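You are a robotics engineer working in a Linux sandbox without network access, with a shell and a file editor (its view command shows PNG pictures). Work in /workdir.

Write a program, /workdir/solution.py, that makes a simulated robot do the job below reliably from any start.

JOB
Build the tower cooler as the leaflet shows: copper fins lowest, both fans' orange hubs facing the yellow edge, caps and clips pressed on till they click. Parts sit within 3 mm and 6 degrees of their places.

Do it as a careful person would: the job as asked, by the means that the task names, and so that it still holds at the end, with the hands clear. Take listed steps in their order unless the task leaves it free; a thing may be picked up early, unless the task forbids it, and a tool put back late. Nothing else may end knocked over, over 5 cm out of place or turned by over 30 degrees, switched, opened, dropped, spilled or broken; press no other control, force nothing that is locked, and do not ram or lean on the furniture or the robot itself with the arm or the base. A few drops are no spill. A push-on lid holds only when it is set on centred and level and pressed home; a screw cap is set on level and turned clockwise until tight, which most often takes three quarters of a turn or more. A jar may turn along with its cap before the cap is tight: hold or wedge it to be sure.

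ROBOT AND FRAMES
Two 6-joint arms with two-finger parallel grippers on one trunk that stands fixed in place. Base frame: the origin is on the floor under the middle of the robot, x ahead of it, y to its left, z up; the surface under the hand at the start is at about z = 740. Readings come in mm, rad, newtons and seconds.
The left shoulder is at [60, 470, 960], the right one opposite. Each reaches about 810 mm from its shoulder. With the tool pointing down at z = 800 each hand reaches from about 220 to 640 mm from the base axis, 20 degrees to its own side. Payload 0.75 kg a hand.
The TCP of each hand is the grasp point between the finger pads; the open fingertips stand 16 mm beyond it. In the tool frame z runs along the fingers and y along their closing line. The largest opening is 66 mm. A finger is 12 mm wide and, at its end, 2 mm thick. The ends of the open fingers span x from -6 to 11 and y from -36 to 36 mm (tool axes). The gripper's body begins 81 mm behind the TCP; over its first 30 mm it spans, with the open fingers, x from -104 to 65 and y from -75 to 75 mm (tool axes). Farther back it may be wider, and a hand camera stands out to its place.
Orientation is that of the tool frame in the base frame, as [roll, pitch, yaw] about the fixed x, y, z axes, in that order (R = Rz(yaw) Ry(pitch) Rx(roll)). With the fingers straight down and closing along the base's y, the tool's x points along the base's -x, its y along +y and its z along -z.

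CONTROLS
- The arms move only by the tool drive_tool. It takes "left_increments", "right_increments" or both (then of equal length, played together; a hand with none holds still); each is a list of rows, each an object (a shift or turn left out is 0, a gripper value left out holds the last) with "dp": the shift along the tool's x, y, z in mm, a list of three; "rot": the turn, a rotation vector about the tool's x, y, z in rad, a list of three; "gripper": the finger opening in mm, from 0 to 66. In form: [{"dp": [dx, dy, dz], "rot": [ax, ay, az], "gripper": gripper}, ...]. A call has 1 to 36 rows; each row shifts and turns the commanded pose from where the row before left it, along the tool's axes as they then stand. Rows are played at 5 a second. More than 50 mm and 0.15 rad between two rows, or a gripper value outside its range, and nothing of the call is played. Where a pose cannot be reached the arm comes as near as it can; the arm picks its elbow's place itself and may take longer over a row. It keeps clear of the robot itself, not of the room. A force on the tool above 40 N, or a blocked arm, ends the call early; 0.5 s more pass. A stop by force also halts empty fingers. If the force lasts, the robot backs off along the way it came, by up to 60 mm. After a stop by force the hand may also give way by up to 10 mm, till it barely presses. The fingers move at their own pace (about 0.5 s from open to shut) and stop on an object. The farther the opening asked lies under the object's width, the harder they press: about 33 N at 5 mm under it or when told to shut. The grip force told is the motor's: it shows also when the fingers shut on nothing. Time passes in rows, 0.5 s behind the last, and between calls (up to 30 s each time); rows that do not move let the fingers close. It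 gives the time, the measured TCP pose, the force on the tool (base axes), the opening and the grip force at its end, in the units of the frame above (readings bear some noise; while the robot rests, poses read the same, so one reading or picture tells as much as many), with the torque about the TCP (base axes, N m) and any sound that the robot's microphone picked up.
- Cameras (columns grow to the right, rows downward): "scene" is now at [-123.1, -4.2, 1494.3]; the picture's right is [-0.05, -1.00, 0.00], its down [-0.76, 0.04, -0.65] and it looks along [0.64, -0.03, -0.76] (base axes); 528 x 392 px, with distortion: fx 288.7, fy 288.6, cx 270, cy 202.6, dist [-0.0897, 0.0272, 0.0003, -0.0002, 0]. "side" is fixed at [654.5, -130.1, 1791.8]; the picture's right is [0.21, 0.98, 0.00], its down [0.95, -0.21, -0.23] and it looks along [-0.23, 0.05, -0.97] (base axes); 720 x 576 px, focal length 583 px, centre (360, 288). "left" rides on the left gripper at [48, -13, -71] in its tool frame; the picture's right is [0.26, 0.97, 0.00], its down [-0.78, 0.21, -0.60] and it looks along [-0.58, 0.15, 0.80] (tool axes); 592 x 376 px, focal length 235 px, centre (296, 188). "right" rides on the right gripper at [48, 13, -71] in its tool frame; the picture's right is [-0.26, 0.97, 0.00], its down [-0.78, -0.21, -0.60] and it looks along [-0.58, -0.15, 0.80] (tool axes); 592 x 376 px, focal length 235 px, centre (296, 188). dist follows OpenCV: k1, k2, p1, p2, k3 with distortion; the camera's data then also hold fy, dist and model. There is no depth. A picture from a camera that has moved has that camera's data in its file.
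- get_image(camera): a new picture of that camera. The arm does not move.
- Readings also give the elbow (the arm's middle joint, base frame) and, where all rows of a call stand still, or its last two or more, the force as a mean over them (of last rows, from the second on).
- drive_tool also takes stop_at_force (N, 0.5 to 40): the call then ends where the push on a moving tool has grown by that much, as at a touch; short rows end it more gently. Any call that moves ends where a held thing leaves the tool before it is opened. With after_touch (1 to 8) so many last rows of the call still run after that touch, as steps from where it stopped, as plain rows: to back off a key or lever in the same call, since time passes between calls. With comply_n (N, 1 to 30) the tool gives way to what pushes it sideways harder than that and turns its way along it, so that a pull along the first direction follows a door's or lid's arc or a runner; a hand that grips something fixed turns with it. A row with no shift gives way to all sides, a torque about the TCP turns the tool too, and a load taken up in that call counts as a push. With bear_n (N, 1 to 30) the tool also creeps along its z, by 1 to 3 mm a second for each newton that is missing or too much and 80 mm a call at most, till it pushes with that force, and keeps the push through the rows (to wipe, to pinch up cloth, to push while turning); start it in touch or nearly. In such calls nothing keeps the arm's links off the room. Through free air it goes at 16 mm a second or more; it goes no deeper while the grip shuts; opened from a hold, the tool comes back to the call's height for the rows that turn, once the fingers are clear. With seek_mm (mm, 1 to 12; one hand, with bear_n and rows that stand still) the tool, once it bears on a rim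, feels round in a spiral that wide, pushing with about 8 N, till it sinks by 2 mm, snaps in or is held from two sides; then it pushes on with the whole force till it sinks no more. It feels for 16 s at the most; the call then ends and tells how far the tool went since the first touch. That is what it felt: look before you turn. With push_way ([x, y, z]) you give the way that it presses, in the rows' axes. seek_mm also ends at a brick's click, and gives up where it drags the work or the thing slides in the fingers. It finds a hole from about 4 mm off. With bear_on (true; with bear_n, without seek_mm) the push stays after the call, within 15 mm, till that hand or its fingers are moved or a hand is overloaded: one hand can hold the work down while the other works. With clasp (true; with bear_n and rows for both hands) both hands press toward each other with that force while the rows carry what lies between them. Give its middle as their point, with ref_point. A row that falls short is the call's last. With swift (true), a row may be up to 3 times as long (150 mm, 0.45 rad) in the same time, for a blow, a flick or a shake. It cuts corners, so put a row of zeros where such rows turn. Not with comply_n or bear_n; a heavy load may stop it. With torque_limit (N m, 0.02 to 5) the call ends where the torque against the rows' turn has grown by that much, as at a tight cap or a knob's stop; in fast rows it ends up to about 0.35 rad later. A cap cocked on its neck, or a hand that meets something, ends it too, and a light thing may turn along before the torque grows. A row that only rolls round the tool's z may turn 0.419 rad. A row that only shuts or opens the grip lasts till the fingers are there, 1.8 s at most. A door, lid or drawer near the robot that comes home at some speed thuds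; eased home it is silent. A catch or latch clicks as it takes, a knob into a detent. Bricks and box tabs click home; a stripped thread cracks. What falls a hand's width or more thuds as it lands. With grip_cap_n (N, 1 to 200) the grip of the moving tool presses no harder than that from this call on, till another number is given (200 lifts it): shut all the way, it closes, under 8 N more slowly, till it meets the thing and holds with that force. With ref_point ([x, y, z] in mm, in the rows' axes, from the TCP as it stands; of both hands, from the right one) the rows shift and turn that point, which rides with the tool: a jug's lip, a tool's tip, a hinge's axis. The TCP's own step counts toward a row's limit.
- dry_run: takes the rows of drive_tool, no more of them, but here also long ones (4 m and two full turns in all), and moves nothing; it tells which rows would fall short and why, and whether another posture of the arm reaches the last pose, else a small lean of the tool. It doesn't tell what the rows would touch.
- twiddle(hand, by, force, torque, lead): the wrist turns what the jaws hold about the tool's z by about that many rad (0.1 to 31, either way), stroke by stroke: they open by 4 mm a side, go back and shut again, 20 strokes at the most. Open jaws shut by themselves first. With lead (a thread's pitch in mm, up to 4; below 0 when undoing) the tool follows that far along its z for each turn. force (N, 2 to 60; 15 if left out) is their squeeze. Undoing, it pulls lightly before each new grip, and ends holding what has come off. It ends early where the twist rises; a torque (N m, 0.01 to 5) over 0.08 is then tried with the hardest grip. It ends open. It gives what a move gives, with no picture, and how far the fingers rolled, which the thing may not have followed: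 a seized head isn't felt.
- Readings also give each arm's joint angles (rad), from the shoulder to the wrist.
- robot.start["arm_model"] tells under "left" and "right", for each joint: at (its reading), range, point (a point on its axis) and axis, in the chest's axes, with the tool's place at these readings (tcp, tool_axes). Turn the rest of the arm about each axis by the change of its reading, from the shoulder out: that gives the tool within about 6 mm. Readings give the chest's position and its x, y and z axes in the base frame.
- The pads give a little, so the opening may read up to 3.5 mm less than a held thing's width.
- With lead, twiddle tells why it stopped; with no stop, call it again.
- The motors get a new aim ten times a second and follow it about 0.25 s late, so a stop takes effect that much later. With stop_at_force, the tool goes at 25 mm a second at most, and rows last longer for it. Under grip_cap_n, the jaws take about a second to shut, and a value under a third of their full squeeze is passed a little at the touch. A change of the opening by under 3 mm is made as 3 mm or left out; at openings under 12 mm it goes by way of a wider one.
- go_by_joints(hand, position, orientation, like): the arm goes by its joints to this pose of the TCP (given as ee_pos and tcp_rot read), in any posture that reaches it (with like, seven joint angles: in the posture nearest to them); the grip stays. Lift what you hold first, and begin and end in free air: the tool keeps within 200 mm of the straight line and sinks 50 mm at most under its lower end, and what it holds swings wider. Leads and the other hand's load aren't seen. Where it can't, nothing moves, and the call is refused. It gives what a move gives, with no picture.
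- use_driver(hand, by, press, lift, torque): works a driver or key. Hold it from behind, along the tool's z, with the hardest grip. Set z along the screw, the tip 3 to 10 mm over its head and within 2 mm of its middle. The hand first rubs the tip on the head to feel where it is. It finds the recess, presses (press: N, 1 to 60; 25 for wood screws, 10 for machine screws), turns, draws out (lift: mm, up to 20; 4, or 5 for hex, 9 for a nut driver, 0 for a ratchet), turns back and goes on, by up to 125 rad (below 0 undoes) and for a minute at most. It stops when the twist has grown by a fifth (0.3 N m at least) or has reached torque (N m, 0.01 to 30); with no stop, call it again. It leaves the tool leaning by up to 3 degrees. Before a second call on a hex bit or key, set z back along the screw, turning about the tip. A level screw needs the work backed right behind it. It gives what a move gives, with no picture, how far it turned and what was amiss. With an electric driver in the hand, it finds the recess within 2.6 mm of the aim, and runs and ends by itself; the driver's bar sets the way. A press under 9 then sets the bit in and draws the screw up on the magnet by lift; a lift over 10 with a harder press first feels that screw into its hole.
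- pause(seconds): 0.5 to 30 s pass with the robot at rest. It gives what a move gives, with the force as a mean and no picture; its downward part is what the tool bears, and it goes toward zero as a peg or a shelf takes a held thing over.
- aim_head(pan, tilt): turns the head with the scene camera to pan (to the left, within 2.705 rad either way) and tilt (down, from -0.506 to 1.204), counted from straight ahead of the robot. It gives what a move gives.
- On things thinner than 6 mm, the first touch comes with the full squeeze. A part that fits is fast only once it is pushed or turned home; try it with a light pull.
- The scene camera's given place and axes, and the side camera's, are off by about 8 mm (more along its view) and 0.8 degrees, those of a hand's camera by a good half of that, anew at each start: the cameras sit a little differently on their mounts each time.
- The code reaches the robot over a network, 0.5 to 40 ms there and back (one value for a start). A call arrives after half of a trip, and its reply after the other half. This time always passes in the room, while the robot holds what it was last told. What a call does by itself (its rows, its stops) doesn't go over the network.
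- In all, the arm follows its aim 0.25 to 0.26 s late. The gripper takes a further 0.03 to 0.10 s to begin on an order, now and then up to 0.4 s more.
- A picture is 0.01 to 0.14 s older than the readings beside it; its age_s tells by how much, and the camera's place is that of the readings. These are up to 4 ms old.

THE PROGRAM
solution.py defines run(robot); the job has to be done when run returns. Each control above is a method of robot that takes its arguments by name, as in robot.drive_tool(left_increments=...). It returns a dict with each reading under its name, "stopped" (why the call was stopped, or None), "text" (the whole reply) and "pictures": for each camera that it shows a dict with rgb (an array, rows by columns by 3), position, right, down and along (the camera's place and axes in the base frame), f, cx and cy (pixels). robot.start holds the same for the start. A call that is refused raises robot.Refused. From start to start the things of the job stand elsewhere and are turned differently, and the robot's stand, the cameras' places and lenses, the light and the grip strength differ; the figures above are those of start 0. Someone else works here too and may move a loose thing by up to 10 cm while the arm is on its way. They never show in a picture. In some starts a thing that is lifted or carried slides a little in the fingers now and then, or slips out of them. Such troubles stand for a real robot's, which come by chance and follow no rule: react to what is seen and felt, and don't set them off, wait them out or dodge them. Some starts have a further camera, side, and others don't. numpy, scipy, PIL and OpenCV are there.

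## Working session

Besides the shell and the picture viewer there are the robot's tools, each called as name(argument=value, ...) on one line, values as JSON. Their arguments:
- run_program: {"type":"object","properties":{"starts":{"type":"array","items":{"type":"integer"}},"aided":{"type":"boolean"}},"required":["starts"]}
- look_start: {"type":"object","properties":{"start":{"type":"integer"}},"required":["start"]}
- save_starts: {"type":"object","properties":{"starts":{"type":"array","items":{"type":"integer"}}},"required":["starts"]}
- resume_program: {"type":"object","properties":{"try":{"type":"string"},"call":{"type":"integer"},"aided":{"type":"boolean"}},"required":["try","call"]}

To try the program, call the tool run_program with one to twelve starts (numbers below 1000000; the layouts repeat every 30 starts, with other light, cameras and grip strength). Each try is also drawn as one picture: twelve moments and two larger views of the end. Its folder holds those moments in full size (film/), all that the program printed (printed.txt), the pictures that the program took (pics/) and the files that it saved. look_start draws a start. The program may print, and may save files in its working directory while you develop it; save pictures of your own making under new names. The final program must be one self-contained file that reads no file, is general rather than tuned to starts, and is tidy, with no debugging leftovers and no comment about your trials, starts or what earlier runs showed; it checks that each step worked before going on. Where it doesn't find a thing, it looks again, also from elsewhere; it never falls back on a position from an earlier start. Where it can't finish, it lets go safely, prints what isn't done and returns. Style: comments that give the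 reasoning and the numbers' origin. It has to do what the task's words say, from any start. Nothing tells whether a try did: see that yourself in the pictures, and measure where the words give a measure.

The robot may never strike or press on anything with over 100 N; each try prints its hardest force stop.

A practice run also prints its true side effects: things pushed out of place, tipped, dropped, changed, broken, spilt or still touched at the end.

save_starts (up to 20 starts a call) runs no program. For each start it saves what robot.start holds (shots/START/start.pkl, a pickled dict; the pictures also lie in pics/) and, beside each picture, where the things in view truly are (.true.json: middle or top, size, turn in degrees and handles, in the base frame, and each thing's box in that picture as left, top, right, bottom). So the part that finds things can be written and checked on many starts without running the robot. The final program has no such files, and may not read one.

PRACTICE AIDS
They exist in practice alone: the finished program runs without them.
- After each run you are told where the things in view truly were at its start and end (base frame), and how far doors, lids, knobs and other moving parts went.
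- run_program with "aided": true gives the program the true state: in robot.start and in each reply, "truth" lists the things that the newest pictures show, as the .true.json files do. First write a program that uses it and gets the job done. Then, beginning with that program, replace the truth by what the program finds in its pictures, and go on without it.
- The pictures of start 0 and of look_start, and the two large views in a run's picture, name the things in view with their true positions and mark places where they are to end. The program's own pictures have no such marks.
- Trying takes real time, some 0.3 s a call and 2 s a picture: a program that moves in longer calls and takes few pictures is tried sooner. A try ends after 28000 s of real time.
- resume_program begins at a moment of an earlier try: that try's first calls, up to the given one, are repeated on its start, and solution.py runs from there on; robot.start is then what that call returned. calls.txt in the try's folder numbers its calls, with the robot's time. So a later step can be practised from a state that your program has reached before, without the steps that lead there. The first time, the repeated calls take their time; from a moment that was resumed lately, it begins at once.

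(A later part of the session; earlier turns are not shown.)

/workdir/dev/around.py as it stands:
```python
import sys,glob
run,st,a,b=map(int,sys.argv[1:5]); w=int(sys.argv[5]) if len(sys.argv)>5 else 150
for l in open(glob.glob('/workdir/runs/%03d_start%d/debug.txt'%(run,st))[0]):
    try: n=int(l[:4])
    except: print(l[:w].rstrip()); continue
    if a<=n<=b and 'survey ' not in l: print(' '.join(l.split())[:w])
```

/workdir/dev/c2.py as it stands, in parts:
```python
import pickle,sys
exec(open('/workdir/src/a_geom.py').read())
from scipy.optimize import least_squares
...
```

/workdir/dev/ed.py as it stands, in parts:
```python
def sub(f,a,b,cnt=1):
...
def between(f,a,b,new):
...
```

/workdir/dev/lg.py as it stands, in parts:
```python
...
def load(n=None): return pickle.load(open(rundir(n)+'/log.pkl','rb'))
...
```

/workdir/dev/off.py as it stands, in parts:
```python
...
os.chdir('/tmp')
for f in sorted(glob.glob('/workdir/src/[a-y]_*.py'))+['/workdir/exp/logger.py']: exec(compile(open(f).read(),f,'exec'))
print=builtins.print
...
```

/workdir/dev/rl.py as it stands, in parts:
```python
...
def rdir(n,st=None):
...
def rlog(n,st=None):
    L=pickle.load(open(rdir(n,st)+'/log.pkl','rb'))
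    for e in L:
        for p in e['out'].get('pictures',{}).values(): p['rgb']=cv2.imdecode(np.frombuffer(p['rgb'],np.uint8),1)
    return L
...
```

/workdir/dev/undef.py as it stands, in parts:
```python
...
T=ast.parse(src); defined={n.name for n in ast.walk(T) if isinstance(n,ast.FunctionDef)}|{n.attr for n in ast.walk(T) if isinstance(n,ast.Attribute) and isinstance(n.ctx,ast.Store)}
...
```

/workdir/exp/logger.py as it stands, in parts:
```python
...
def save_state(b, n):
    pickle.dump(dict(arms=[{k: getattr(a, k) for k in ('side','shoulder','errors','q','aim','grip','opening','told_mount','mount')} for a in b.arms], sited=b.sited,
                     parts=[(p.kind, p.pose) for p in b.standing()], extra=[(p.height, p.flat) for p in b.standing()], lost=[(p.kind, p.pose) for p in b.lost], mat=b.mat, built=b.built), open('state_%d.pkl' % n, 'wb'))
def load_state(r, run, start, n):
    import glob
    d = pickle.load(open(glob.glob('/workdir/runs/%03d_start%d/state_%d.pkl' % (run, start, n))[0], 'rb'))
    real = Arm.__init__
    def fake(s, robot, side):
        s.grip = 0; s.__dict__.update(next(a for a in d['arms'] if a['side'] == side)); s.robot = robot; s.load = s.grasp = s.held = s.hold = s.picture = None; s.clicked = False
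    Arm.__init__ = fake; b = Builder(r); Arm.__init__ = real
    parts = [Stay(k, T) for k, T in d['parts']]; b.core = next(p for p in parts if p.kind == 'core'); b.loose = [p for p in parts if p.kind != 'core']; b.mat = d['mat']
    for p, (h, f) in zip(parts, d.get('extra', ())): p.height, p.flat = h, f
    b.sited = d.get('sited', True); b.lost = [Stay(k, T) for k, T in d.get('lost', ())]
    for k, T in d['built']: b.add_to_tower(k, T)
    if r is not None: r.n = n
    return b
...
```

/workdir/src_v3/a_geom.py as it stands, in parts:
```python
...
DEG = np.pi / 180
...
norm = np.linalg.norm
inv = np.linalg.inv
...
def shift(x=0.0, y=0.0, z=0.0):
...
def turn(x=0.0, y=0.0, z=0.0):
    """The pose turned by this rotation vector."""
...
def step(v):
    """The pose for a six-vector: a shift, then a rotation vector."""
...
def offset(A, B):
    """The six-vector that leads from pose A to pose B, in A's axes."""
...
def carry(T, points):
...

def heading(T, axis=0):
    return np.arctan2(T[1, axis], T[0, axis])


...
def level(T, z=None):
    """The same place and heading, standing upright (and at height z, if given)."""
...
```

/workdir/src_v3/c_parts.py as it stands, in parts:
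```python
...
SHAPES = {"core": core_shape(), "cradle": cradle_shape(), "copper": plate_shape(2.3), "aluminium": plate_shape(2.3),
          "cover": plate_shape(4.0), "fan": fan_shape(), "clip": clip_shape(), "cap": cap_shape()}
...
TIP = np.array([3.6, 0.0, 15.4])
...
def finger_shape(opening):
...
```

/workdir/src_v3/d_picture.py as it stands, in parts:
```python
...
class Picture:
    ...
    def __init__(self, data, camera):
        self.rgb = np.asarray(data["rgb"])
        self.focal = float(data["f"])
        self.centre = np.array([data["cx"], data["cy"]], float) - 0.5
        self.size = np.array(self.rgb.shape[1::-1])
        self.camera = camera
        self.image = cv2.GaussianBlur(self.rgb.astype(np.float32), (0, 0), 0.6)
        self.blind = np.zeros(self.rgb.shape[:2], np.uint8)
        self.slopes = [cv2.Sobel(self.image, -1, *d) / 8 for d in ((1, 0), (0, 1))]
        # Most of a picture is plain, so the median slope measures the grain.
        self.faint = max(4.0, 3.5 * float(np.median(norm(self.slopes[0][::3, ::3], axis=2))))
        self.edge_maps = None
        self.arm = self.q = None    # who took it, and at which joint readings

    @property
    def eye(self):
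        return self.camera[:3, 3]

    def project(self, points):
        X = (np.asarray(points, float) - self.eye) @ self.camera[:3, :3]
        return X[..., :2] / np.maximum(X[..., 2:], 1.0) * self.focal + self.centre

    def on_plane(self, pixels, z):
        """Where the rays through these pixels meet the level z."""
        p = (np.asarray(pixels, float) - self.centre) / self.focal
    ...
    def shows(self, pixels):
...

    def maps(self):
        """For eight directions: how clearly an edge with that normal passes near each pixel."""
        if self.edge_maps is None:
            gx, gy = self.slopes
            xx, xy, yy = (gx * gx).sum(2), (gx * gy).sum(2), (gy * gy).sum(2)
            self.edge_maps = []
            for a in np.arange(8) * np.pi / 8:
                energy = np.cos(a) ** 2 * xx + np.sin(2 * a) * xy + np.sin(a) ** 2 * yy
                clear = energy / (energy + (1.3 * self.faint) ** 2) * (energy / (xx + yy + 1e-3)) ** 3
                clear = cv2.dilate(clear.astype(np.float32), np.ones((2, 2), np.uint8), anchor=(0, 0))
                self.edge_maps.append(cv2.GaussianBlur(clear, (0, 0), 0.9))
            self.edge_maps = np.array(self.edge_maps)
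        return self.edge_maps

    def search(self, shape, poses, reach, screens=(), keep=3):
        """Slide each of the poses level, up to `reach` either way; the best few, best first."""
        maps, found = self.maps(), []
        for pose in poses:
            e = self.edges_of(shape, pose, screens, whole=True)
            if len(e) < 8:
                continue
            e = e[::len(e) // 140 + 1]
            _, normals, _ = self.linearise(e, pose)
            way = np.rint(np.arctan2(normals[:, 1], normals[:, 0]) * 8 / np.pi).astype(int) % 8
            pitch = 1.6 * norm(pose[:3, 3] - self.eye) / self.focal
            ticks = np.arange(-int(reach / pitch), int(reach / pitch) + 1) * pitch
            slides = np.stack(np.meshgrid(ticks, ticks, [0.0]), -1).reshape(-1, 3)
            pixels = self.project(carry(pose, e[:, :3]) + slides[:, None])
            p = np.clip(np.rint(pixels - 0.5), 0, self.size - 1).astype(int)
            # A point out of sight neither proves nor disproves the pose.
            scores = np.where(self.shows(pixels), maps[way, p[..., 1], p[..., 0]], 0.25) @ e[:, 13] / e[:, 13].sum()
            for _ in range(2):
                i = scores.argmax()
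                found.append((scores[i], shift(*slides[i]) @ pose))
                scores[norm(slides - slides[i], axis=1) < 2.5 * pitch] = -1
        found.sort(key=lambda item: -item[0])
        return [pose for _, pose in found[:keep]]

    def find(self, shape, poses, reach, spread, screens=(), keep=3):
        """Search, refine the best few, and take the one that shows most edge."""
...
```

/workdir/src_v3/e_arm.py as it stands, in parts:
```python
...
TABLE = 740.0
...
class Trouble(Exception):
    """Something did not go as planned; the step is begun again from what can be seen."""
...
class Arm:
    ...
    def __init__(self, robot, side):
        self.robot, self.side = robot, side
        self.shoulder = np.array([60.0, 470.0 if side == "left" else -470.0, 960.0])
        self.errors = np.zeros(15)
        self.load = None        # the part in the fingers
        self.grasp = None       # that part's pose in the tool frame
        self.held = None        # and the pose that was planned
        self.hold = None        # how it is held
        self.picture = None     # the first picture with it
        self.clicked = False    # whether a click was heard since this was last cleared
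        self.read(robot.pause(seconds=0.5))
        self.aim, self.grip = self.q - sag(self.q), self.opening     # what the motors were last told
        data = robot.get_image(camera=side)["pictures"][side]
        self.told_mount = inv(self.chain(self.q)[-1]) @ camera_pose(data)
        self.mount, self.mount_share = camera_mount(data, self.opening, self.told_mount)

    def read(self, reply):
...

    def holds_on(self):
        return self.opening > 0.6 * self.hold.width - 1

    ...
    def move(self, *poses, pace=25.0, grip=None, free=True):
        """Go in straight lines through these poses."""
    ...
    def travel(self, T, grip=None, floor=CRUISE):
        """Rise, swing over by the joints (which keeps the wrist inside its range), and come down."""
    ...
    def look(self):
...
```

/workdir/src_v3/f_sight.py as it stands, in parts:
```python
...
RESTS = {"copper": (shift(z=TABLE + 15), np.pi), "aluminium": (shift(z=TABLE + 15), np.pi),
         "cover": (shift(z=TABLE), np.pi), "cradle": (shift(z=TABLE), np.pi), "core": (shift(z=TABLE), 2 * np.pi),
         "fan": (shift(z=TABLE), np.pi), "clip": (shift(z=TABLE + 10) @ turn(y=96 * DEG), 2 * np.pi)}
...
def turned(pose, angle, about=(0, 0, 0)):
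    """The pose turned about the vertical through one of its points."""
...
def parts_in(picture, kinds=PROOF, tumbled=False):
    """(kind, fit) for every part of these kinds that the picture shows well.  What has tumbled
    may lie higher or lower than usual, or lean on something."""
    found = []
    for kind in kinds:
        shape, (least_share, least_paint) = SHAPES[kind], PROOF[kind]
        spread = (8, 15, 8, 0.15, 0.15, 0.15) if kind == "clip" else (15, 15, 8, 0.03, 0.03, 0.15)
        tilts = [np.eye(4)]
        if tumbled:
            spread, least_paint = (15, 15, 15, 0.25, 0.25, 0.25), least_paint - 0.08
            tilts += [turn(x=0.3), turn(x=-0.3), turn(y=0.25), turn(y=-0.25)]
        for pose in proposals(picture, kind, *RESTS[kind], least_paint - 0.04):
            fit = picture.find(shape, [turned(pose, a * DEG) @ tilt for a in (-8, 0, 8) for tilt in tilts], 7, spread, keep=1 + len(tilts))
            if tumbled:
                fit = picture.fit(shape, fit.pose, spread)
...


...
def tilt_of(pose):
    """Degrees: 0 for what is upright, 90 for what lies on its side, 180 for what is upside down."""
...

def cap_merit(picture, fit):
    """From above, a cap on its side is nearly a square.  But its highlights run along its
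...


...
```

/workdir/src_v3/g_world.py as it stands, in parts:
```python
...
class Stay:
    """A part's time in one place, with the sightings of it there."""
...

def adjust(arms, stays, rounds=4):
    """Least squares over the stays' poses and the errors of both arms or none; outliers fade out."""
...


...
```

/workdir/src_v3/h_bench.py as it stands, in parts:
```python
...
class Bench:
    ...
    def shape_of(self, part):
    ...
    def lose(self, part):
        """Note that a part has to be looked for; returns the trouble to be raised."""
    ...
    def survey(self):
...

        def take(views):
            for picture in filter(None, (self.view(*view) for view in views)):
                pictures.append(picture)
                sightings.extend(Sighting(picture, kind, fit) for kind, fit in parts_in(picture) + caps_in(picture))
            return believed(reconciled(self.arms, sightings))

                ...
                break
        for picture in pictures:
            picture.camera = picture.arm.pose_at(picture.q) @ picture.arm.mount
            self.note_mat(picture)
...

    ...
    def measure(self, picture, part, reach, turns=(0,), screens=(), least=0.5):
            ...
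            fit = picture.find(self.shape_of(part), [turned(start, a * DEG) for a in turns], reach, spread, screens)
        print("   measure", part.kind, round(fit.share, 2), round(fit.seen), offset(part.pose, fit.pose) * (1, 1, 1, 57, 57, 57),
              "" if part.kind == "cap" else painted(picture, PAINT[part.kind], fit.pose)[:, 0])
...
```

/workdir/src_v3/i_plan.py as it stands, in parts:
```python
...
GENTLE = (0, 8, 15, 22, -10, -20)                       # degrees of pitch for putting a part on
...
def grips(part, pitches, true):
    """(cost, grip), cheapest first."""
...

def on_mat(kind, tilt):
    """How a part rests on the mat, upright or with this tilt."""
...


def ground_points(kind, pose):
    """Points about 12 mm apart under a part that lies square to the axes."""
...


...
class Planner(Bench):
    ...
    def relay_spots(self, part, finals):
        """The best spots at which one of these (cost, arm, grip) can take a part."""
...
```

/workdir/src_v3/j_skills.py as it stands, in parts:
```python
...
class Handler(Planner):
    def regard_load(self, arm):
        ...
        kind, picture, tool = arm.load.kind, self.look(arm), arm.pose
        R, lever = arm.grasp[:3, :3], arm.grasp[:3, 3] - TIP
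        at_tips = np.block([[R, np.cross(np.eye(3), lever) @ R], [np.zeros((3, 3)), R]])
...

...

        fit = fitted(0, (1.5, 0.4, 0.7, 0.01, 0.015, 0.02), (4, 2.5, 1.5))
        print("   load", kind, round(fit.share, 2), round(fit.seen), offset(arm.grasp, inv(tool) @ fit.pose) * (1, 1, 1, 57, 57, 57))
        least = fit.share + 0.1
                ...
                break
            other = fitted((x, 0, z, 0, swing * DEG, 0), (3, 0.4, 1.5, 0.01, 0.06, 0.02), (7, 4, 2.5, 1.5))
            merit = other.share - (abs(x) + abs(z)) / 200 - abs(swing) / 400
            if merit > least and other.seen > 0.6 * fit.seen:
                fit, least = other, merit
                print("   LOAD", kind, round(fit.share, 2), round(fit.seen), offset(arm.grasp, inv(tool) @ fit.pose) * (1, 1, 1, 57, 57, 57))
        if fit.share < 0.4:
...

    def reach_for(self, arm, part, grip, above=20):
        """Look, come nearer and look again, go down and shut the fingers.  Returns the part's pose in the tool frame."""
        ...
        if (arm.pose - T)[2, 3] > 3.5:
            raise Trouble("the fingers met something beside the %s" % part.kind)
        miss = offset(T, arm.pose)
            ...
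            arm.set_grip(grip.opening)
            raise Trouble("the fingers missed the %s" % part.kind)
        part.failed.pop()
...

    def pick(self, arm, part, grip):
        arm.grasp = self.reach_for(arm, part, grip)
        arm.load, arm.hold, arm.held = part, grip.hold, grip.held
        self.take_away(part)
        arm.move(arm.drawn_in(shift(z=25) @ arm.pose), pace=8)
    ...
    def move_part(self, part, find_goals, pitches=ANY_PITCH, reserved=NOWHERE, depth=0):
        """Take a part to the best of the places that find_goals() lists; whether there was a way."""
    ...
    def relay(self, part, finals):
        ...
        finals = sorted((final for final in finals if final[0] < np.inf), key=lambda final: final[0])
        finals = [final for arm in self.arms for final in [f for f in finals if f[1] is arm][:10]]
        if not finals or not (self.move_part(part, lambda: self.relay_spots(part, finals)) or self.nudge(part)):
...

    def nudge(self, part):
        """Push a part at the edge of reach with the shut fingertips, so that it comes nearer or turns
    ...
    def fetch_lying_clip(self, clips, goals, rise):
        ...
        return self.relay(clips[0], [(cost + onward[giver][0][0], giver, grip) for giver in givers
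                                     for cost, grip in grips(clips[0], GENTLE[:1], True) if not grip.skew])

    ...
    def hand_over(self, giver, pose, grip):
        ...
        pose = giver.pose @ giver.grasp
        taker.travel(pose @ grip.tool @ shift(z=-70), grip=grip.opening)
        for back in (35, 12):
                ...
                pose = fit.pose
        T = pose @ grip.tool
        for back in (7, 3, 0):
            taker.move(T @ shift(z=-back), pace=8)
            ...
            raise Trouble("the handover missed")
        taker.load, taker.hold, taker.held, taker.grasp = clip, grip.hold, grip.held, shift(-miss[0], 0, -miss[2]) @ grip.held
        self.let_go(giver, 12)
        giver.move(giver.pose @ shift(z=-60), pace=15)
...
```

View /workdir/v/t.png

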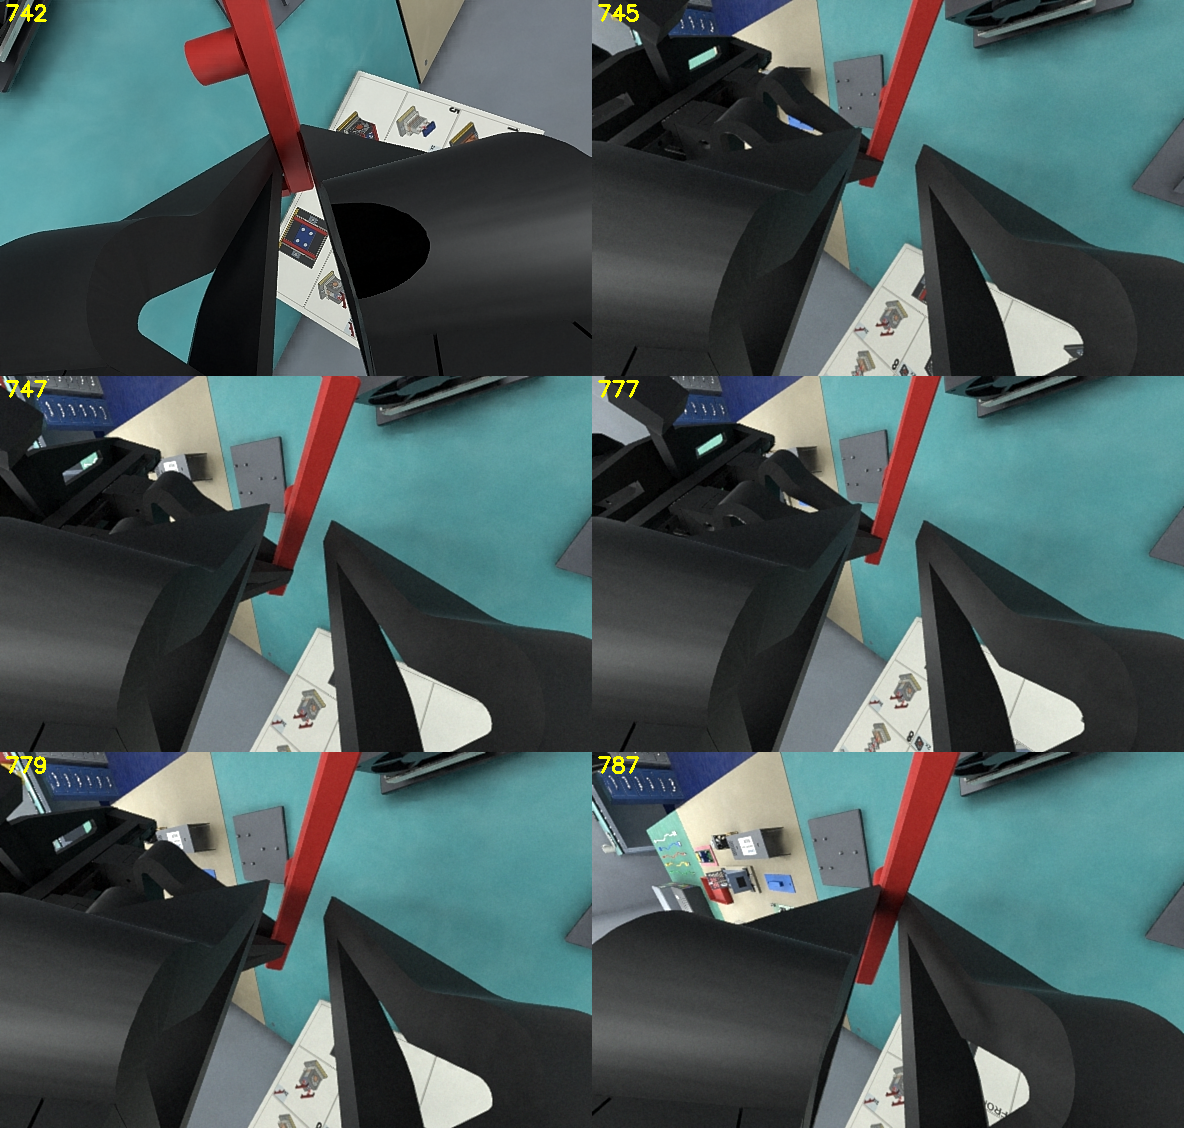

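```bash
cd /workdir && cat > /tmp/e.py <<'EOF'
exec(open('/workdir/dev/ed.py').read())
f='src/d_picture.py'
between(f,'''        self.image = cv2.GaussianBlur(self.rgb''','''    @property
    def eye(self):''','''        self.blind = np.zeros(self.rgb.shape[:2], np.uint8)
        self.arm = self.q = None    # who took it, and at which joint readings

    @functools.cached_property
    def image(self):
        return cv2.GaussianBlur(self.rgb.astype(np.float32), (0, 0), 0.6)

    @functools.cached_property
    def slopes(self):
        return [cv2.Sobel(self.image, -1, *d) / 8 for d in ((1, 0), (0, 1))]

    @functools.cached_property
    def faint(self):
        """The least slope that counts as an edge.  Most of a picture is plain, so the median measures the grain."""
        return max(4.0, 3.5 * float(np.median(norm(self.slopes[0][::3, ::3], axis=2))))

''')
between(f,'''    def maps(self):''','''    def search(self''','''    @functools.cached_property
    def maps(self):
        """For eight directions: how clearly an edge with that normal passes near each pixel."""
        (gx, gy), maps = self.slopes, []
        xx, xy, yy = (gx * gx).sum(2), (gx * gy).sum(2), (gy * gy).sum(2)
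        for a in np.arange(8) * np.pi / 8:
            energy = np.cos(a) ** 2 * xx + np.sin(2 * a) * xy + np.sin(a) ** 2 * yy
            clear = energy / (energy + (1.3 * self.faint) ** 2) * (energy / (xx + yy + 1e-3)) ** 3
            clear = cv2.dilate(clear.astype(np.float32), np.ones((2, 2), np.uint8), anchor=(0, 0))
            maps.append(cv2.GaussianBlur(clear, (0, 0), 0.9))
        return np.array(maps)

''')
sub(f,'maps, found = self.maps(), []','found = []')
sub(f,'self.shows(pixels), maps[way','self.shows(pixels), self.maps[way')
EOF
cat dev/ed.py; python /tmp/e.py; sed -n 12,50p src/d_picture.py; grep -n "height\b" src/g_world.py src/h_bench.py src/j_skills.py src/m_job.py | grep "\.height" | cut -c1-170; grep -n "\.flat" src/*.py | cut -c1-150
```

```text
def sub(f,a,b,cnt=1):
    s=open('/workdir/src/'+f).read(); assert a in s,(f,a[:50]); open('/workdir/src/'+f,'w').write(s.replace(a,b,cnt))
def between(f,a,b,new):
    s=open('/workdir/src/'+f).read(); i=s.index(a); j=s.index(b,i) if b else len(s); open('/workdir/src/'+f,'w').write(s[:i]+new+s[j:])
class Picture:
    """A hand camera's picture.  Poses go in and out in the frame in which `camera` is given."""

    def __init__(self, data, camera):
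        self.rgb = np.asarray(data["rgb"])
        self.focal = float(data["f"])
        self.centre = np.array([data["cx"], data["cy"]], float) - 0.5
        self.size = np.array(self.rgb.shape[1::-1])
        self.camera = camera
        self.image = cv2.GaussianBlur(self.rgb.astype(np.float32), (0, 0), 0.6)
        self.blind = np.zeros(self.rgb.shape[:2], np.uint8)
        self.slopes = [cv2.Sobel(self.image, -1, *d) / 8 for d in ((1, 0), (0, 1))]
        # Most of a picture is plain, so the median slope measures the grain.
        self.faint = max(4.0, 3.5 * float(np.median(norm(self.slopes[0][::3, ::3], axis=2))))
        self.edge_maps = None
        self.arm = self.q = None    # who took it, and at which joint readings

    @property
    def eye(self):
        return self.camera[:3, 3]

    def project(self, points):
        X = (np.asarray(points, float) - self.eye) @ self.camera[:3, :3]
        return X[..., :2] / np.maximum(X[..., 2:], 1.0) * self.focal + self.centre

    def on_plane(self, pixels, z):
        """Where the rays through these pixels meet the level z."""
        p = (np.asarray(pixels, float) - self.centre) / self.focal
        rays = np.concatenate([p, np.ones_like(p[..., :1])], -1) @ self.camera[:3, :3].T
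        return self.eye + rays * (z - self.eye[2]) / np.minimum(rays[..., 2:], -1e-3)

    def at(self, layer, pixels):
        p = np.clip(np.rint(pixels), 0, self.size - 1).astype(int)
        return layer[p[..., 1], p[..., 0]]

    def shows(self, pixels):
        return ((pixels > 2) & (pixels < self.size - 3)).all(-1) & (self.at(self.blind, pixels) == 0)

    def outline(self, shape, pose, grow=0):
src/g_world.py:49:        self.height = TABLE + 3 if kind == "cap" else RESTS[kind][0][2, 3]
src/g_world.py:74:            self.height = min((TABLE, self.height), key=lambda z: abs(z - self.pose[2, 3]))
src/g_world.py:75:            self.flat = abs(self.height - self.pose[2, 3]) < 4
src/g_world.py:84:        return np.r_[self.pose[2, 3] - self.height, up - usual] / spread, J / spread[:, None]
src/g_world.py:122:            eye, height = (s.arm.pose_at(s.q) @ s.arm.mount)[:3, 3], Stay(s.kind, pose).height
src/h_bench.py:187:        part.pose, part.height, part.flat, part.failed = stay.pose, stay.height, stay.flat, []
src/h_bench.py:216:            start, spread = ((level(part.pose, part.height), (10, 10, 1.5, 0.004, 0.004, 0.1)) if part.flat else
src/j_skills.py:95:        part.pose, part.height, part.flat, part.failed = shift(*miss[:2]) @ goal, TABLE, part.kind not in ("cap", "clip"), []
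src/f_sight.py:129:    for i in np.flatnonzero(stats[1:, cv2.CC_STAT_AREA] > 10) + 1:
src/g_world.py:50:        self.flat = kind not in ("cap", "clip")     # whether it is known to lie level at that height
src/g_world.py:73:        elif self.kind not in ("cap", "clip") and not self.flat and lean(self.pose) < 3 * DEG:
src/g_world.py:75:            self.flat = abs(self.height - self.pose[2, 3]) < 4
src/g_world.py:80:        tilt = 0.003 if self.flat or self.kind == "cap" else 0.07 if self.kind == "clip" else 0.3
src/g_world.py:81:        spread = np.array([1.0 if self.flat else 10.0, tilt, tilt, tilt])
src/h_bench.py:175:        stay.flat = False
src/h_bench.py:187:        part.pose, part.height, part.flat, part.failed = stay.pose, stay.height, stay.flat, []
src/h_bench.py:216:            start, spread = ((level(part.pose, part.height), (10, 10, 1.5, 0.004, 0.004, 0.1)) if part.flat else
src/i_plan.py:252:            options += [(cost + base[k] + max(stretch[k] - REACH + 40, 0) / 2, k, arm, grip) for k in np.flatnonzero(stretch < REACH
src/j_skills.py:95:        part.pose, part.height, part.flat, part.failed = shift(*miss[:2]) @ goal, TABLE, part.kind not in ("cap", "clip"), []
src/m_job.py:35:            part.pose, part.flat = pose, FalseTraceback (most recent call last):
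  File "/tmp/e.py", line 3, in <module>
    between(f,'''        self.image = cv2.GaussianBlur(self.rgb''','''    @property
    ~~~~~~~^^^^^^^^^^^^^^^^^^^^^^^^^^^^^^^^^^^^^^^^^^^^^^^^^^^^^^^^^^^^^^^^^^^^^^^^
        def eye(self):''','''        self.blind = np.zeros(self.rgb.shape[:2], np.uint8)
        ^^^^^^^^^^^^^^^^^^^^^^^^^^^^^^^^^^^^^^^^^^^^^^^^^^^^^^^^^^^^^^^^^^^^^^^^^^^^^^^^
    ...<14 lines>...
    
    
    ''')
    ^^^^
  File "<string>", line 4, in between
FileNotFoundError: [Errno 2] No such file or directory: '/workdir/src/src/d_picture.py'
```

```bash
cd /workdir && sed -i "s#f='src/d_picture.py'#f='d_picture.py'#" /tmp/e.py && cat >> /tmp/e.py <<'EOF'
f='g_world.py'
between(f,'''        self.height = TABLE + 3 if''','''    @property
    def evidence''','''        self.rest = shift(z=TABLE + 3) if kind == "cap" else RESTS[kind][0]     # a pose with its height and tilt
        self.flat = kind not in ("cap", "clip")     # whether those are sure, as it lies on the mat or on its pegs
        self.failed = []                            # the hand's poses, in its frame, that did not take it

    def lay(self, pose, flat, rest=None):
        self.pose, self.rest, self.flat, self.failed = pose, pose if rest is None else rest, flat, []

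    def resting(self):
        """The pose, put back to the known height and tilt; one picture tells those too poorly."""
        pose = self.pose @ turn(*np.cross(self.rest[2, :3], self.pose[2, :3]))
        return shift(z=self.rest[2, 3] - pose[2, 3]) @ pose

''')
between(f,'''        elif self.kind not in ("cap", "clip") and not self.flat''','''def adjust(''','''        elif self.kind != "cap" and not self.flat:
            rests = [on_mat(self.kind, tilt_of(self.pose))] + [self.rest] * (self.kind in ("copper", "aluminium"))
            rests = [rest for rest in rests if (np.abs(self.pose[2] - rest[2]) < (0.05, 0.04, 0.12, 3.5)).all()]
            self.lay(self.pose, bool(rests), *rests)
            self.pose = self.resting()

    def rest_error(self):
        """How far the pose is from lying as expected, in deviations, and the derivative."""
        up = self.pose[2, :3]
        tilt = 0.003 if self.flat or self.kind == "cap" else 0.07 if self.kind == "clip" else 0.3
        spread = np.array([tilt, tilt, tilt, 1.0 if self.flat else 10.0])
        J = np.zeros((4, 6))
        J[:3, 3:], J[3, :3] = np.cross(np.eye(3), up), up
        return (self.pose[2] - self.rest[2]) / spread, J / spread[:, None]


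''')
sub(f,'Stay(s.kind, pose).height','Stay(s.kind, pose).rest[2, 3]')
f='h_bench.py'
sub(f,'part.pose, part.height, part.flat, part.failed = stay.pose, stay.height, stay.flat, []','part.lay(stay.pose, stay.flat, stay.rest)')
between(f,'''            start, spread = ((level(part.pose''','''        print("   measure"''','''            start, spread = part.resting(), (10, 10, 1.5, 0.004, 0.004, 0.1) if part.flat else (10, 10, 2.5, 0.025, 0.025, 0.1)
            fit = picture.find(self.shape_of(part), [turned(start, a * DEG) for a in turns], reach, prior_in(inv(start)[:3, :3], spread), screens)
''')
sub(f,'                pictures.append(picture)\n','                pictures.append(copy.copy(picture))     # without the large maps that are made next\n')
sub(f,'''        for picture in pictures:
            picture.camera''','''        while pictures:
            picture = pictures.pop()
            picture.camera''')
f='a_geom.py'
sub(f,'''def heading(T''','''def prior_in(axes, spread, point=(0, 0, 0)):
    """The information matrix for a pose that may shift and turn by these six deviations along other
    axes than its own, and about another point (both given in its own frame)."""
    M = np.block([[axes.T, axes.T @ np.cross(point, np.eye(3))], [np.zeros((3, 3)), axes.T]])
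    return M.T @ np.diag(np.asarray(spread, float) ** -2) @ M


def heading(T''')
f='j_skills.py'
between(f,'''        R, lever = arm.grasp''','''        print("   load"''','''        back = inv(arm.taken)

        def fitted(start, expected, spread, reaches):
            return picture.fit(SHAPES[kind], tool @ start, prior_in(back[:3, :3], spread, carry(back, TIP)), reaches, expected=tool @ expected)

        # A clip's ends are hidden or out of the picture, so where it was taken counts for more.
        fit = fitted(arm.grasp, arm.taken, (0.5, 0.4, 0.7, 0.01, 0.007, 0.02) if kind == "clip" else (1.5, 0.4, 0.7, 0.01, 0.015, 0.02), (4, 2.5, 1.5))
''')
sub(f,'''            other = fitted((x, 0, z, 0, swing * DEG, 0), (3,''','''            start = shift(*TIP + (x, 0, z)) @ turn(y=swing * DEG) @ shift(*-TIP) @ inv(back)
            other = fitted(start, start, (3,''')
sub(f,'''                fit, least = other, merit
''','''                fit, least, arm.taken = other, merit, inv(tool) @ other.pose
''')
sub(f,'''        arm.grasp = self.reach_for(arm, part, grip)
        arm.load, arm.hold, arm.held = part, grip.hold, grip.held
''','''        arm.take(part, grip, self.reach_for(arm, part, grip))
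''')
sub(f,'''        taker.load, taker.hold, taker.held, taker.grasp = clip, grip.hold, grip.held, shift(-miss[0], 0, -miss[2]) @ grip.held
''','''        taker.take(clip, grip, shift(-miss[0], 0, -miss[2]) @ grip.held)
''')
sub(f,'''part.pose, part.height, part.flat, part.failed = shift(*miss[:2]) @ goal, TABLE, part.kind not in ("cap", "clip"), []''','''part.lay(shift(*miss[:2]) @ goal, True, on_mat(part.kind, tilt_of(goal)))''')
between(f,'''        taker.travel(pose @ grip.tool @ shift(z=-70)''','''        T = pose @ grip.tool
''','''        # From afar the taker sees both ends of the bar.  The giver's fingers keep it square about its x.
        taker.travel(pose @ grip.tool @ shift(22, 0, -85), grip=grip.opening)
        for spread, slides in (((4, 4, 3, 0.008, 0.025, 0.06), (0, -6, 6)), ((1.5, 0.4, 0.5, 0.003, 0.01, 0.02), (0,))):
            picture = taker.look()
            fit = max((picture.fit(SHAPES["clip"], pose @ shift(y=slide), spread, (10, 6, 4, 2.5, 1.5), [(finger_shape(giver.opening), giver.pose)], pose)
                       for slide in slides), key=lambda fit: fit.share)
            print("   sees", round(fit.share, 2), round(fit.seen), offset(pose, fit.pose) * (1, 1, 1, 57, 57, 57))
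            if fit.share > 0.45:
                pose = fit.pose
            taker.move(pose @ grip.tool @ shift(z=-20), pace=15)
''')
sub(f,'for back in (7, 3, 0):','for back in (12, 7, 3, 0):')
between(f,'''        finals = [final for arm in self.arms for final in''','''    def nudge(''','''        for count in (10, 60):
            few = [final for arm in self.arms for final in [f for f in finals if f[1] is arm][:count]]
            if few and self.move_part(part, lambda: self.relay_spots(part, few)):
                return
        if not self.nudge(part):
            raise Trouble("no way to bring the %s within reach" % part.kind)

''')
sub(f,'grips(clips[0], GENTLE[:1], True) if not grip.skew])','grips(clips[0], GENTLE, True) if not grip.skew and grip.hold.cost < 6])')
f='e_arm.py'
sub(f,'''        self.held = None        # and the pose that was planned
''','''        self.held = None        # the pose that was planned
        self.taken = None       # and the one in which it was taken, or was last seen to have slipped to
''')
sub(f,'''    def holds_on(self):''','''    def take(self, part, grip, grasp):
        self.load, self.hold, self.held, self.taken, self.grasp = part, grip.hold, grip.held, grasp, grasp

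    def holds_on(self):''')
sub('m_job.py','part.pose, part.flat = pose, False','part.lay(pose, False)')
s=open('/workdir/src/i_plan.py').read(); i=s.index('def on_mat('); j=s.index('def ground_points'); blk=s[i:j]; open('/workdir/src/i_plan.py','w').write(s[:i]+s[j:])
sub('f_sight.py','def cap_merit(',blk+'def cap_merit(')
s=open('/workdir/exp/logger.py').read()
s=s.replace('extra=[(p.height, p.flat)','extra=[(p.rest, p.flat)').replace("p.height, p.flat = h, f","p.rest, p.flat = (h if np.ndim(h) else level(p.pose, h) if f else p.pose), f").replace('s.load = s.grasp =','s.load = s.taken = s.grasp =')
open('/workdir/exp/logger.py','w').write(s)
EOF
python /tmp/e.py && ./mk.sh exp/full.py && cat > /tmp/t1.py <<'EOF'
import sys; sys.path.insert(0,'/workdir/dev')
from off import *
rng=np.random.default_rng(0); G=step(np.r_[rng.normal(size=3)*30,rng.normal(size=3)])
R,lever=G[:3,:3],G[:3,3]-TIP
A=np.block([[R, np.cross(np.eye(3), lever) @ R], [np.zeros((3, 3)), R]]); sp=np.array((1.5, 0.4, 0.7, 0.01, 0.015, 0.02))
old=A.T@np.diag(sp**-2)@A; back=inv(G); new=prior_in(back[:3,:3],sp,carry(back,TIP))
print(np.abs(old-new).max(), np.abs(old).max())
d=rng.normal(size=6)*1e-3; moved=shift(*-TIP)@G@step(d)@inv(G)@shift(*TIP); e=offset(np.eye(4),moved)
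print(((e/sp)**2).sum(), d@old@d, d@new@d)
EOF
python /tmp/t1.py
```

```text
1.3642420526593924e-12 7548.377360064925
0.011750821462872844 0.0117508104004536 0.011750810400453598
```

```bash
cd /workdir && cat > /tmp/e.py <<'EOF'
exec(open('/workdir/dev/ed.py').read())
f='j_skills.py'
sub(f,'''            raise Trouble("the fingers met something beside the %s" % part.kind)''','''            raise self.missed(part, "met something beside")''')
sub(f,'''            raise Trouble("the fingers missed the %s" % part.kind)''','''            raise self.missed(part, "missed")''')
sub(f,'''    def pick(self''','''    def missed(self, part, how):
        """Another grip is tried next.  If that fails too, the part is looked at afresh from several sides."""
        if len(part.failed) % 2 == 0:
            self.lose(part)
        return Trouble("the fingers %s the %s" % (how, part.kind))

    def pick(self''')
sub('h_bench.py','part.lay(stay.pose, stay.flat, stay.rest)','part.pose, part.flat, part.rest = stay.pose, stay.flat, stay.rest')
EOF
python /tmp/e.py; python dev/around.py 26 11 596 616 150; python dev/around.py 26 7 90 112 150; python dev/around.py 26 7 278 330 170 | head -40
```

```text
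597 STEP 15 clip
600 measure clip 0.88 209 [ 2.09 -1.69 -0.61 -0.45 1.03 -2.48] [0.95 0.89]
602 measure clip 0.86 180 [ 0.8 -3.01 -0.42 0.48 1.59 3.9 ] [0.9 0.78]
606 Once more, as the fingers met something beside the clip.
609 measure clip 0.88 190 [-3.24 4.11 1.63 0.3 -1.61 -1.77] [0.9 0.83]
611 measure clip 0.82 128 [ 0.29 -0.67 -0.13 -0.15 -0.12 0.55] [0.75 0.61]
615 pick clip right pitch 0 skew 0 miss [-0.42 -1.92 -1.28] width 11.0 12 27.8
92 heights [0.86, 0.86, 0.52] 0
92 measure cap 0.86 77 [ 0.34 -0.05 0.05 0.09 -0.21 -0. ]
95 measure core 0.79 503 [-2.26 -1.53 -2.33 -0.22 -0.02 0.12] [0.75 0.5 0.5 ]
97 measure core 0.81 252 [ 0.32 1.07 0.21 0.37 -0.11 0.01] [0.5 0.5 0.5]
101 pick core left pitch 55 skew 0 miss [ 0.83 -0.5 0.31] width 5.6 6 28.9
103 the left arm stopped in row 8 (left hand): the held thing left the tool
104 Once more, as the left arm stopped in row 1 (left hand): the held thing left the tool.
105 route 277 -> 50 [('l', array([463., -67.])), ('r', array([ 406., -123.])), ('l', array([330., 6.]))]
107 measure core 0.41 407 [ -1.97 -10.95 2.15 0.09 0.11 9.27] [0.42 0.5 0.42]
107 Once more, as the core is not where it was.
278 sinks to 59.0: 60.9 [ 0.68 0.56 0.04 -0.02 -0.26] False
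279 sinks to -3.0: 0.9 [ 0.45 0.28 -0.14 -0. -0.13] False
282 measure core 0.76 449 [-0.14 0.82 0.39 0.15 0.03 -0.01] [1. 0.14 0.58]
282 over_seat copper 0.96 88 0 [ 0.01 0.29 0.35 -0.15 0.58 0.04]
282 STEP 2 copper
284 measure copper 0.45 208 [16. 3.47 -0.97 0.07 -0.06 -6.62] [0.83 0.94]
284 Once more, as the copper is not where it was.
291 examine copper [515.7 113.2 754.29] 1 3 0.96
293 measure copper 0.9 208 [ 0.88 -0.27 -0.14 0.82 0.17 0.03] [1. 1.]
295 measure copper 0.96 207 [ 0.33 0.09 -0.44 0.06 0.05 -0.06] [1. 0.94]
299 pick copper left pitch 0 skew 0 miss [ 0.23 -0.18 -0.95] width 43.1 44.1 28.4
301 load copper 0.89 190 [-0.09 0.02 -0.03 0.33 0.01 0.04]
301 vantage 0.83 [ 0. -75. 0.]
303 load copper 0.82 190 [-0.09 0.07 -0.07 0.05 -0.07 0. ]
303 measure core 0.78 355 [ 0.1 -0.62 -0.16 -0.11 -0.05 -0.02] [1. 0.29 0.58]
310 hover h 2 miss [ 0.2 -1.74 2.82]
311 sinks to 50.5: 49.9 [-0.18 0.34 -0.06 -0.02 -0.16] False
312 sinks to -3.0: 0.6 [-0.24 0.42 -0.08 -0.14 -0.07] False
315 measure core 0.74 396 [-0.17 0.57 -0.03 0.11 0.24 0.03] [1. 0.14 0.92]
315 over_seat copper 0.9 86 0 [ 0.14 0.19 1. 0.86 2.19 -0.1 ]
315 STEP 3 aluminium
317 measure aluminium 0.33 208 [-3.11 5.02 -0.3 0.1 0. -6.2 ] [0.5 0.83]
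317 Once more, as the aluminium is not where it was.
324 examine aluminium [442.62 103.11 754.71] 1 3 0.84
326 measure aluminium 0.44 191 [-4.34 -6.66 -0.06 0.13 -0.04 -5.7 ] [0.67 0.67]
326 Once more, as the aluminium is not where it was.
```

```bash
cd /workdir && cat > dev/moved.py <<'EOF'
"""moved.py run st [from to]: calls at which the true places of things changed, other than the carried one"""
import sys; sys.path.insert(0,'/workdir/dev')
from rl import *
n,st=int(sys.argv[1]),int(sys.argv[2]); a,b=(map(int,sys.argv[3:5]) if len(sys.argv)>3 else (0,9999))
L=pickle.load(open(rdir(n,st)+'/log.pkl','rb')); last={}
for e in L:
    T=e['out'].get('truth') or []; now={}
    for t in T: now.setdefault(t['name'],[]).append(t)
    out=[]
    for k,ts in now.items():
        for t in ts:
            if k in last and len(last[k])>=len(ts):
                o=min(last[k],key=lambda o:np.linalg.norm(np.subtract(o['centre'],t['centre']))); d=np.subtract(t['centre'],o['centre'])
                if (np.abs(d).max()>1.5 or abs(t['yaw']-o['yaw'])>1.5 and 'cap' not in k) and o['centre'][2]<790 and t['centre'][2]<790+40*('core' in k)+20*('fan'==k[-3:]) or ('core' in k and np.abs(d).max()>1.5): out.append('%s %s->%s yaw %d->%d tilt %d'%(k,np.array(o['centre']).astype(int),np.array(t['centre']).astype(int),o['yaw'],t['yaw'],t['tilt']))
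    for k in now:
        if len(now[k])>=len(last.get(k,())): last[k]=now[k]
    if out and a<=e['n']<=b: print(e['n'],e['name'][:5],[k[0] for k in e['kw'] if 'incr' in k],'; '.join(out)[:200])
EOF
python dev/moved.py 26 7 0 300 | head -30; python - <<'EOF'
import pickle
L=pickle.load(open('/workdir/runs/026_start7/log.pkl','rb'))
print(sorted({t['name'] for e in L for t in e['out'].get('truth') or []}))
EOF
```

```text
50 drive ['r'] fan cradle [314  46 751]->[313  46 772] yaw 180->180 tilt 0
52 drive ['r'] fan cradle [313  46 772]->[ 547 -411  775] yaw 180->179 tilt 0
54 drive ['r'] fan cradle [ 547 -411  775]->[ 548 -411  757] yaw 179->180 tilt 0
55 drive ['r'] fan cradle [ 548 -411  757]->[ 550 -411  752] yaw 180->180 tilt 1
84 drive ['r'] pipe cap [ 374 -136  747]->[ 374 -135  771] yaw 78->78 tilt 0
86 drive ['r'] pipe cap [ 374 -135  771]->[ 328 -228  769] yaw 78->27 tilt 0
88 drive ['r'] pipe cap [ 328 -228  769]->[ 329 -228  752] yaw 27->27 tilt 1
89 drive ['r'] pipe cap [ 329 -228  752]->[ 329 -228  746] yaw 27->26 tilt 0
103 drive ['l'] cooler core [ 494 -109  796]->[472 -87 796] yaw -91->-99 tilt 0
125 drive ['l'] cooler core [472 -87 796]->[465 -78 796] yaw -99->-100 tilt 0
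126 drive ['l'] cooler core [465 -78 796]->[461 -73 796] yaw -100->-100 tilt 0
141 drive ['r'] cooler core [461 -73 796]->[442 -91 796] yaw -100->-103 tilt 0
142 drive ['r'] cooler core [442 -91 796]->[436 -94 796] yaw -103->-106 tilt 0
156 drive ['r'] cooler core [436 -94 796]->[ 419 -111  796] yaw -107->-110 tilt 0
157 drive ['r'] cooler core [ 419 -111  796]->[ 417 -113  796] yaw -110->-111 tilt 0
173 drive ['l'] cooler core [ 417 -113  796]->[406 -82 796] yaw -111->-91 tilt 0
174 drive ['l'] cooler core [406 -82 796]->[392 -42 796] yaw -91->-74 tilt 0; copper fin pack [527  93 759]->[523 104 759] yaw -76->-80 tilt 0; copper fin pack [574 216 759]->[577 223 759] yaw -76->-80 tilt 0; alumin
175 drive ['l'] cooler core [392 -42 796]->[384 -30 796] yaw -74->-72 tilt 0; copper fin pack [523 104 759]->[518 112 759] yaw -80->-83 tilt 0; copper fin pack [577 223 759]->[578 228 759] yaw -80->-83 tilt 0; alumin
196 drive ['r'] cooler core [384 -30 796]->[370 -48 796] yaw -72->-74 tilt 0
197 drive ['r'] cooler core [370 -48 796]->[367 -52 796] yaw -74->-74 tilt 0
212 drive ['l'] cooler core [367 -53 796]->[349 -21 796] yaw -74->-73 tilt 0
213 drive ['l'] cooler core [349 -21 796]->[336  -1 796] yaw -73->-73 tilt 0
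227 drive ['l'] cooler core [336  -1 796]->[335   1 796] yaw -73->-73 tilt 0
228 drive ['l'] cooler core [335   1 796]->[333   5 796] yaw -73->-72 tilt 0
242 drive ['r'] fan cradle [ 551 -411  751]->[ 549 -412  771] yaw 180->180 tilt 1
267 drive ['l'] copper fin pack [578 228 759]->[575 229 780] yaw -83->-83 tilt 1
300 drive ['l'] copper fin pack [518 112 759]->[517 114 779] yaw -83->-83 tilt 1
['aluminium fin pack', 'cooler core', 'cooler fan', 'copper fin pack', 'fan clip', 'fan cradle', 'pipe cap', 'top cover']
```

```bash
cd /workdir && python dev/around.py 26 7 108 236 150 | grep -v "measure\|examine"; for s in 9 10 11 12 13 14 17 2; do echo "== $s"; grep "pick core\|hauled\|stopped in\|^ *[0-9]* route" runs/026_start$s/debug.txt | sed 's/  */ /g; s/array//g; s/miss.*width/w/' | cut -c1-130; done | head -90
```

```text
114 route 275 -> 48 [('l', array([459., -71.])), ('r', array([ 409., -120.])), ('l', array([333., 9.]))]
123 pick core left pitch 40 skew 0 miss [ 0.3 -1.31 -1.15] width 5.6 6 28.8
127 hauled -18 [-12. 14. 0.] lift 9 width 5.6
139 pick core right pitch 29 skew 0 miss [-1.75 -0.46 -0.27] width 39.8 39 28.6
142 the right arm stopped in row 7 (right hand): the held thing left the tool
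143 hauled -69 [-38. -59. -0.] lift 10 width 24.4
146 route 200 -> 33 [('r', array([ 408., -122.])), ('l', array([337., -1.]))]
154 pick core right pitch 15 skew 0 miss [-1.36 0.57 -0.66] width 39.8 39 29.9
158 hauled -39 [-25. -29. 0.] lift 11 width 40.0
171 pick core left pitch 40 skew 0 miss [-2.66 0.53 -0.42] width 5.6 6 29.2
175 the left arm stopped in row 7 (left hand): the held thing left the tool
176 hauled -136 [-73. 115. -0.] lift 11 width 0.0
179 Once more, as the core is not where it was.
186 route 102 -> 32 [('r', array([365., -55.])), ('l', array([330., 6.]))]
194 pick core right pitch 40 skew 0 miss [-0.24 1.57 1.5 ] width 39.8 39 29.1
198 hauled -30 [-16. -25. 0.] lift 8 width 39.8
210 pick core left pitch 15 skew 0 miss [0.53 0.09 0.61] width 39.8 39 29.3
214 hauled -67 [-33. 58. 0.] lift 12 width 39.8
217 route 44 -> 15 [('l', array([329., 9.]))]
225 pick core left pitch 15 skew 0 miss [-1.89 0.44 -0.89] width 39.8 39 29.1
229 hauled -10 [-4. 8. 0.] lift 12 width 39.8
232 route 3 -> -7 []
== 9
 45 route 391 -> 65 [('r', ([ 422., -155.])), ('l', ([326., 10.]))]
 72 route 200 -> 32 [('r', ([ 394., -119.])), ('l', ([325., 3.]))]
 80 pick core right pitch 29 skew 0 w 39.8 39 33.1
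 84 hauled -29 [-18. -22. 0.] lift 9 width 39.8
 96 pick core left pitch 40 skew 0 w 39.8 39 33.0
 101 hauled -138 [-62. 124. 0.] lift 10 width 39.8
 104 route 32 -> 13 [('l', ([327., 3.]))]
 112 pick core left pitch 15 skew 0 w 39.8 39 32.9
 116 hauled -19 [-9. 16. 0.] lift 10 width 39.8
 119 route 4 -> -6 []
== 10
 49 route 2400 -> 127 [('l', ([518., -55.])), ('r', ([ 466., -102.])), ('l', ([414., -28.])), ('r', ([370., -83.])), ('l', ([321.,
 64 Once more, as the right arm stopped in row 1 (right hand): the force on the tool passed its limit at 40 N (the readings are fr
 65 route 2400 -> 102 [('l', ([518., -55.])), ('r', ([ 466., -102.])), ('l', ([414., -28.])), ('r', ([370., -83.])), ('l', ([321.,
 92 pick core left pitch 55 skew 0 w 5.7 6 33.4
 96 hauled -12 [-9. 10. 0.] lift 12 width 5.7
 109 pick core right pitch 40 skew 0 w 39.7 40 33.3
 111 the right arm stopped in row 8 (right hand): the held thing left the tool
 112 hauled -69 [-48. -19. -0.] lift 9 width 0.0
 115 route 732 -> 122 [('l', ([455., -26.])), ('r', ([408., -78.])), ('l', ([387., -44.])), ('r', ([375., -60.])), ('l', ([349., -
 128 route 611 -> 106 [('r', ([444., -57.])), ('l', ([426., -33.])), ('r', ([388., -79.])), ('l', ([352., -19.]))]
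 136 pick core right pitch 40 skew 0 w 39.9 39 33.1
 140 hauled -10 [-5. -5. -0.] lift 8 width 39.9
 152 pick core left pitch 15 skew 0 w 39.9 39 32.5
 155 hauled -29 [-17. 24. 0.] lift 12 width 39.9
 167 pick core right pitch 40 skew 0 w 39.9 39 33.6
 171 hauled -61 [-38. -48. 0.] lift 8 width 39.9
 183 pick core left pitch 15 skew 0 w 39.9 39 32.9
 186 the left arm stopped in row 4 (left hand): the held thing left the tool
 187 hauled -72 [-29. 51. -0.] lift 12 width 23.9
 190 route 112 -> 77 [('r', ([369., -59.])), ('l', ([343., -15.]))]
 199 pick core right pitch 40 skew 0 w 39.9 39 33.0
 203 hauled -8 [-4. -6. 0.] lift 8 width 39.9
 215 pick core left pitch 15 skew 0 w 39.9 39 33.4
 219 hauled -49 [-24. 42. 0.] lift 12 width 39.9
 222 route 53 -> 43 []
== 11
 40 route 951 -> 59 [('l', ([433., 60.])), ('r', ([410., 28.])), ('l', ([373., 75.])), ('r', ([333., 5.]))]
 49 pick core left pitch 40 skew 0 w 39.7 39 27.6
 53 hauled -40 [-23. 32. 0.] lift 8 width 39.7
 65 pick core right pitch 29 skew 0 w 40.0 39 28.3
 69 hauled -37 [-21. -31. 0.] lift 10 width 40.0
 81 pick core left pitch 29 skew 0 w 40.0 39 27.9
 85 hauled -65 [-29. 58. 0.] lift 9 width 40.0
 88 route 185 -> 38 [('l', ([370., 79.])), ('r', ([330., 9.]))]
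 96 pick core left pitch 29 skew 0 w 40.0 39 28.0
 99 hauled -29 [-14. 23. 0.] lift 9 width 40.0
 111 pick core right pitch 29 skew 0 w 40.0 39 28.5
 115 hauled -76 [-30. -68. 0.] lift 10 width 40.0
 118 route 57 -> 16 [('r', ([334., 9.]))]
 126 pick core right pitch 15 skew 0 w 40.0 39 28.1
 130 hauled -19 [ -9. -17. 0.] lift 11 width 40.0
 133 route 16 -> 6 []
== 12
 40 route 2400 -> 103 [('r', ([441., -44.])), ('l', ([364., 60.])), ('r', ([334., 8.]))]
 52 route 2400 -> 103 [('r', ([441., -44.])), ('l', ([364., 60.])), ('r', ([334., 8.]))]
 97 pick core right pitch 40 skew 0 w 39.8 39 33.0
 100 the right arm stopped in row 8 (right hand): the held thing left the tool
 101 hauled -99 [-49. -91. -0.] lift 8 width 24.3
 104 route 1007 -> 58 [('r', ([449., -27.])), ('l', ([375., 67.])), ('r', ([340., 7.]))]
 112 pick core right pitch 29 skew 0 w 39.8 39 32.8
 116 hauled -20 [-12. -15. 0.] lift 10 width 39.8
 128 pick core left pitch 40 skew 0 w 39.8 39 32.5
 131 the left arm stopped in row 8 (left hand): the held thing left the tool
 132 hauled -119 [-43. 91. -0.] lift 8 width 24.5
 135 route 238 -> 52 [('r', ([404., 6.])), ('l', ([363., 62.])), ('r', ([333., 10.]))]
 144 pick core right pitch 29 skew 0 w 39.8 39 33.0
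 148 hauled -11 [-6. -9. 0.] lift 9 width 39.8
 160 pick core left pitch 29 skew 0 w 39.8 39 32.5
 163 the left arm stopped in row 6 (left hand): the held thing left the tool
 164 hauled -69 [-26. 65. -0.] lift 10 width 24.3
 167 route 184 -> 39 [('l', ([361., 62.])), ('r', ([331., 10.]))]
 175 pick core left pitch 15 skew 0 w 39.8 39 32.8
 179 hauled -40 [-17. 36. 0.] lift 11 width 32.6
 182 route 178 -> 40 [('r', ([365., 42.])), ('l', ([353., 58.])), ('r', ([324., 6.]))]
 191 pick core right pitch 29 skew 0 w 39.8 39 32.9
 195 hauled -10 [-5. -9. 0.] lift 8 width 39.8
 207 pick core left pitch 15 skew 0 w 39.8 39 33.0
 211 hauled -20 [-11. 15. 0.] lift 11 width 39.8
 223 pick core right pitch 29 skew 0 w 39.8 39 33.3
 227 hauled -59 [-20. -56. 0.] lift 9 width 40.0
 230 route 27 -> 13 [('r', ([323., 3.]))]
 238 pick core right pitch 29 skew 0 w 39.8 39 33.2
 242 hauled -20 [ -9. -18. 0.] lift 9 width 39.8
 245 route 0 -> -10 []
== 13
 44 route 306 -> 118 [('r', ([350., -73.])), ('l', ([312., -2.]))]
 105 pick core right pitch 40 skew 0 w 39.9 39 33.3
 108 the right arm stopped in row 8 (right hand): the held thing left the tool
```

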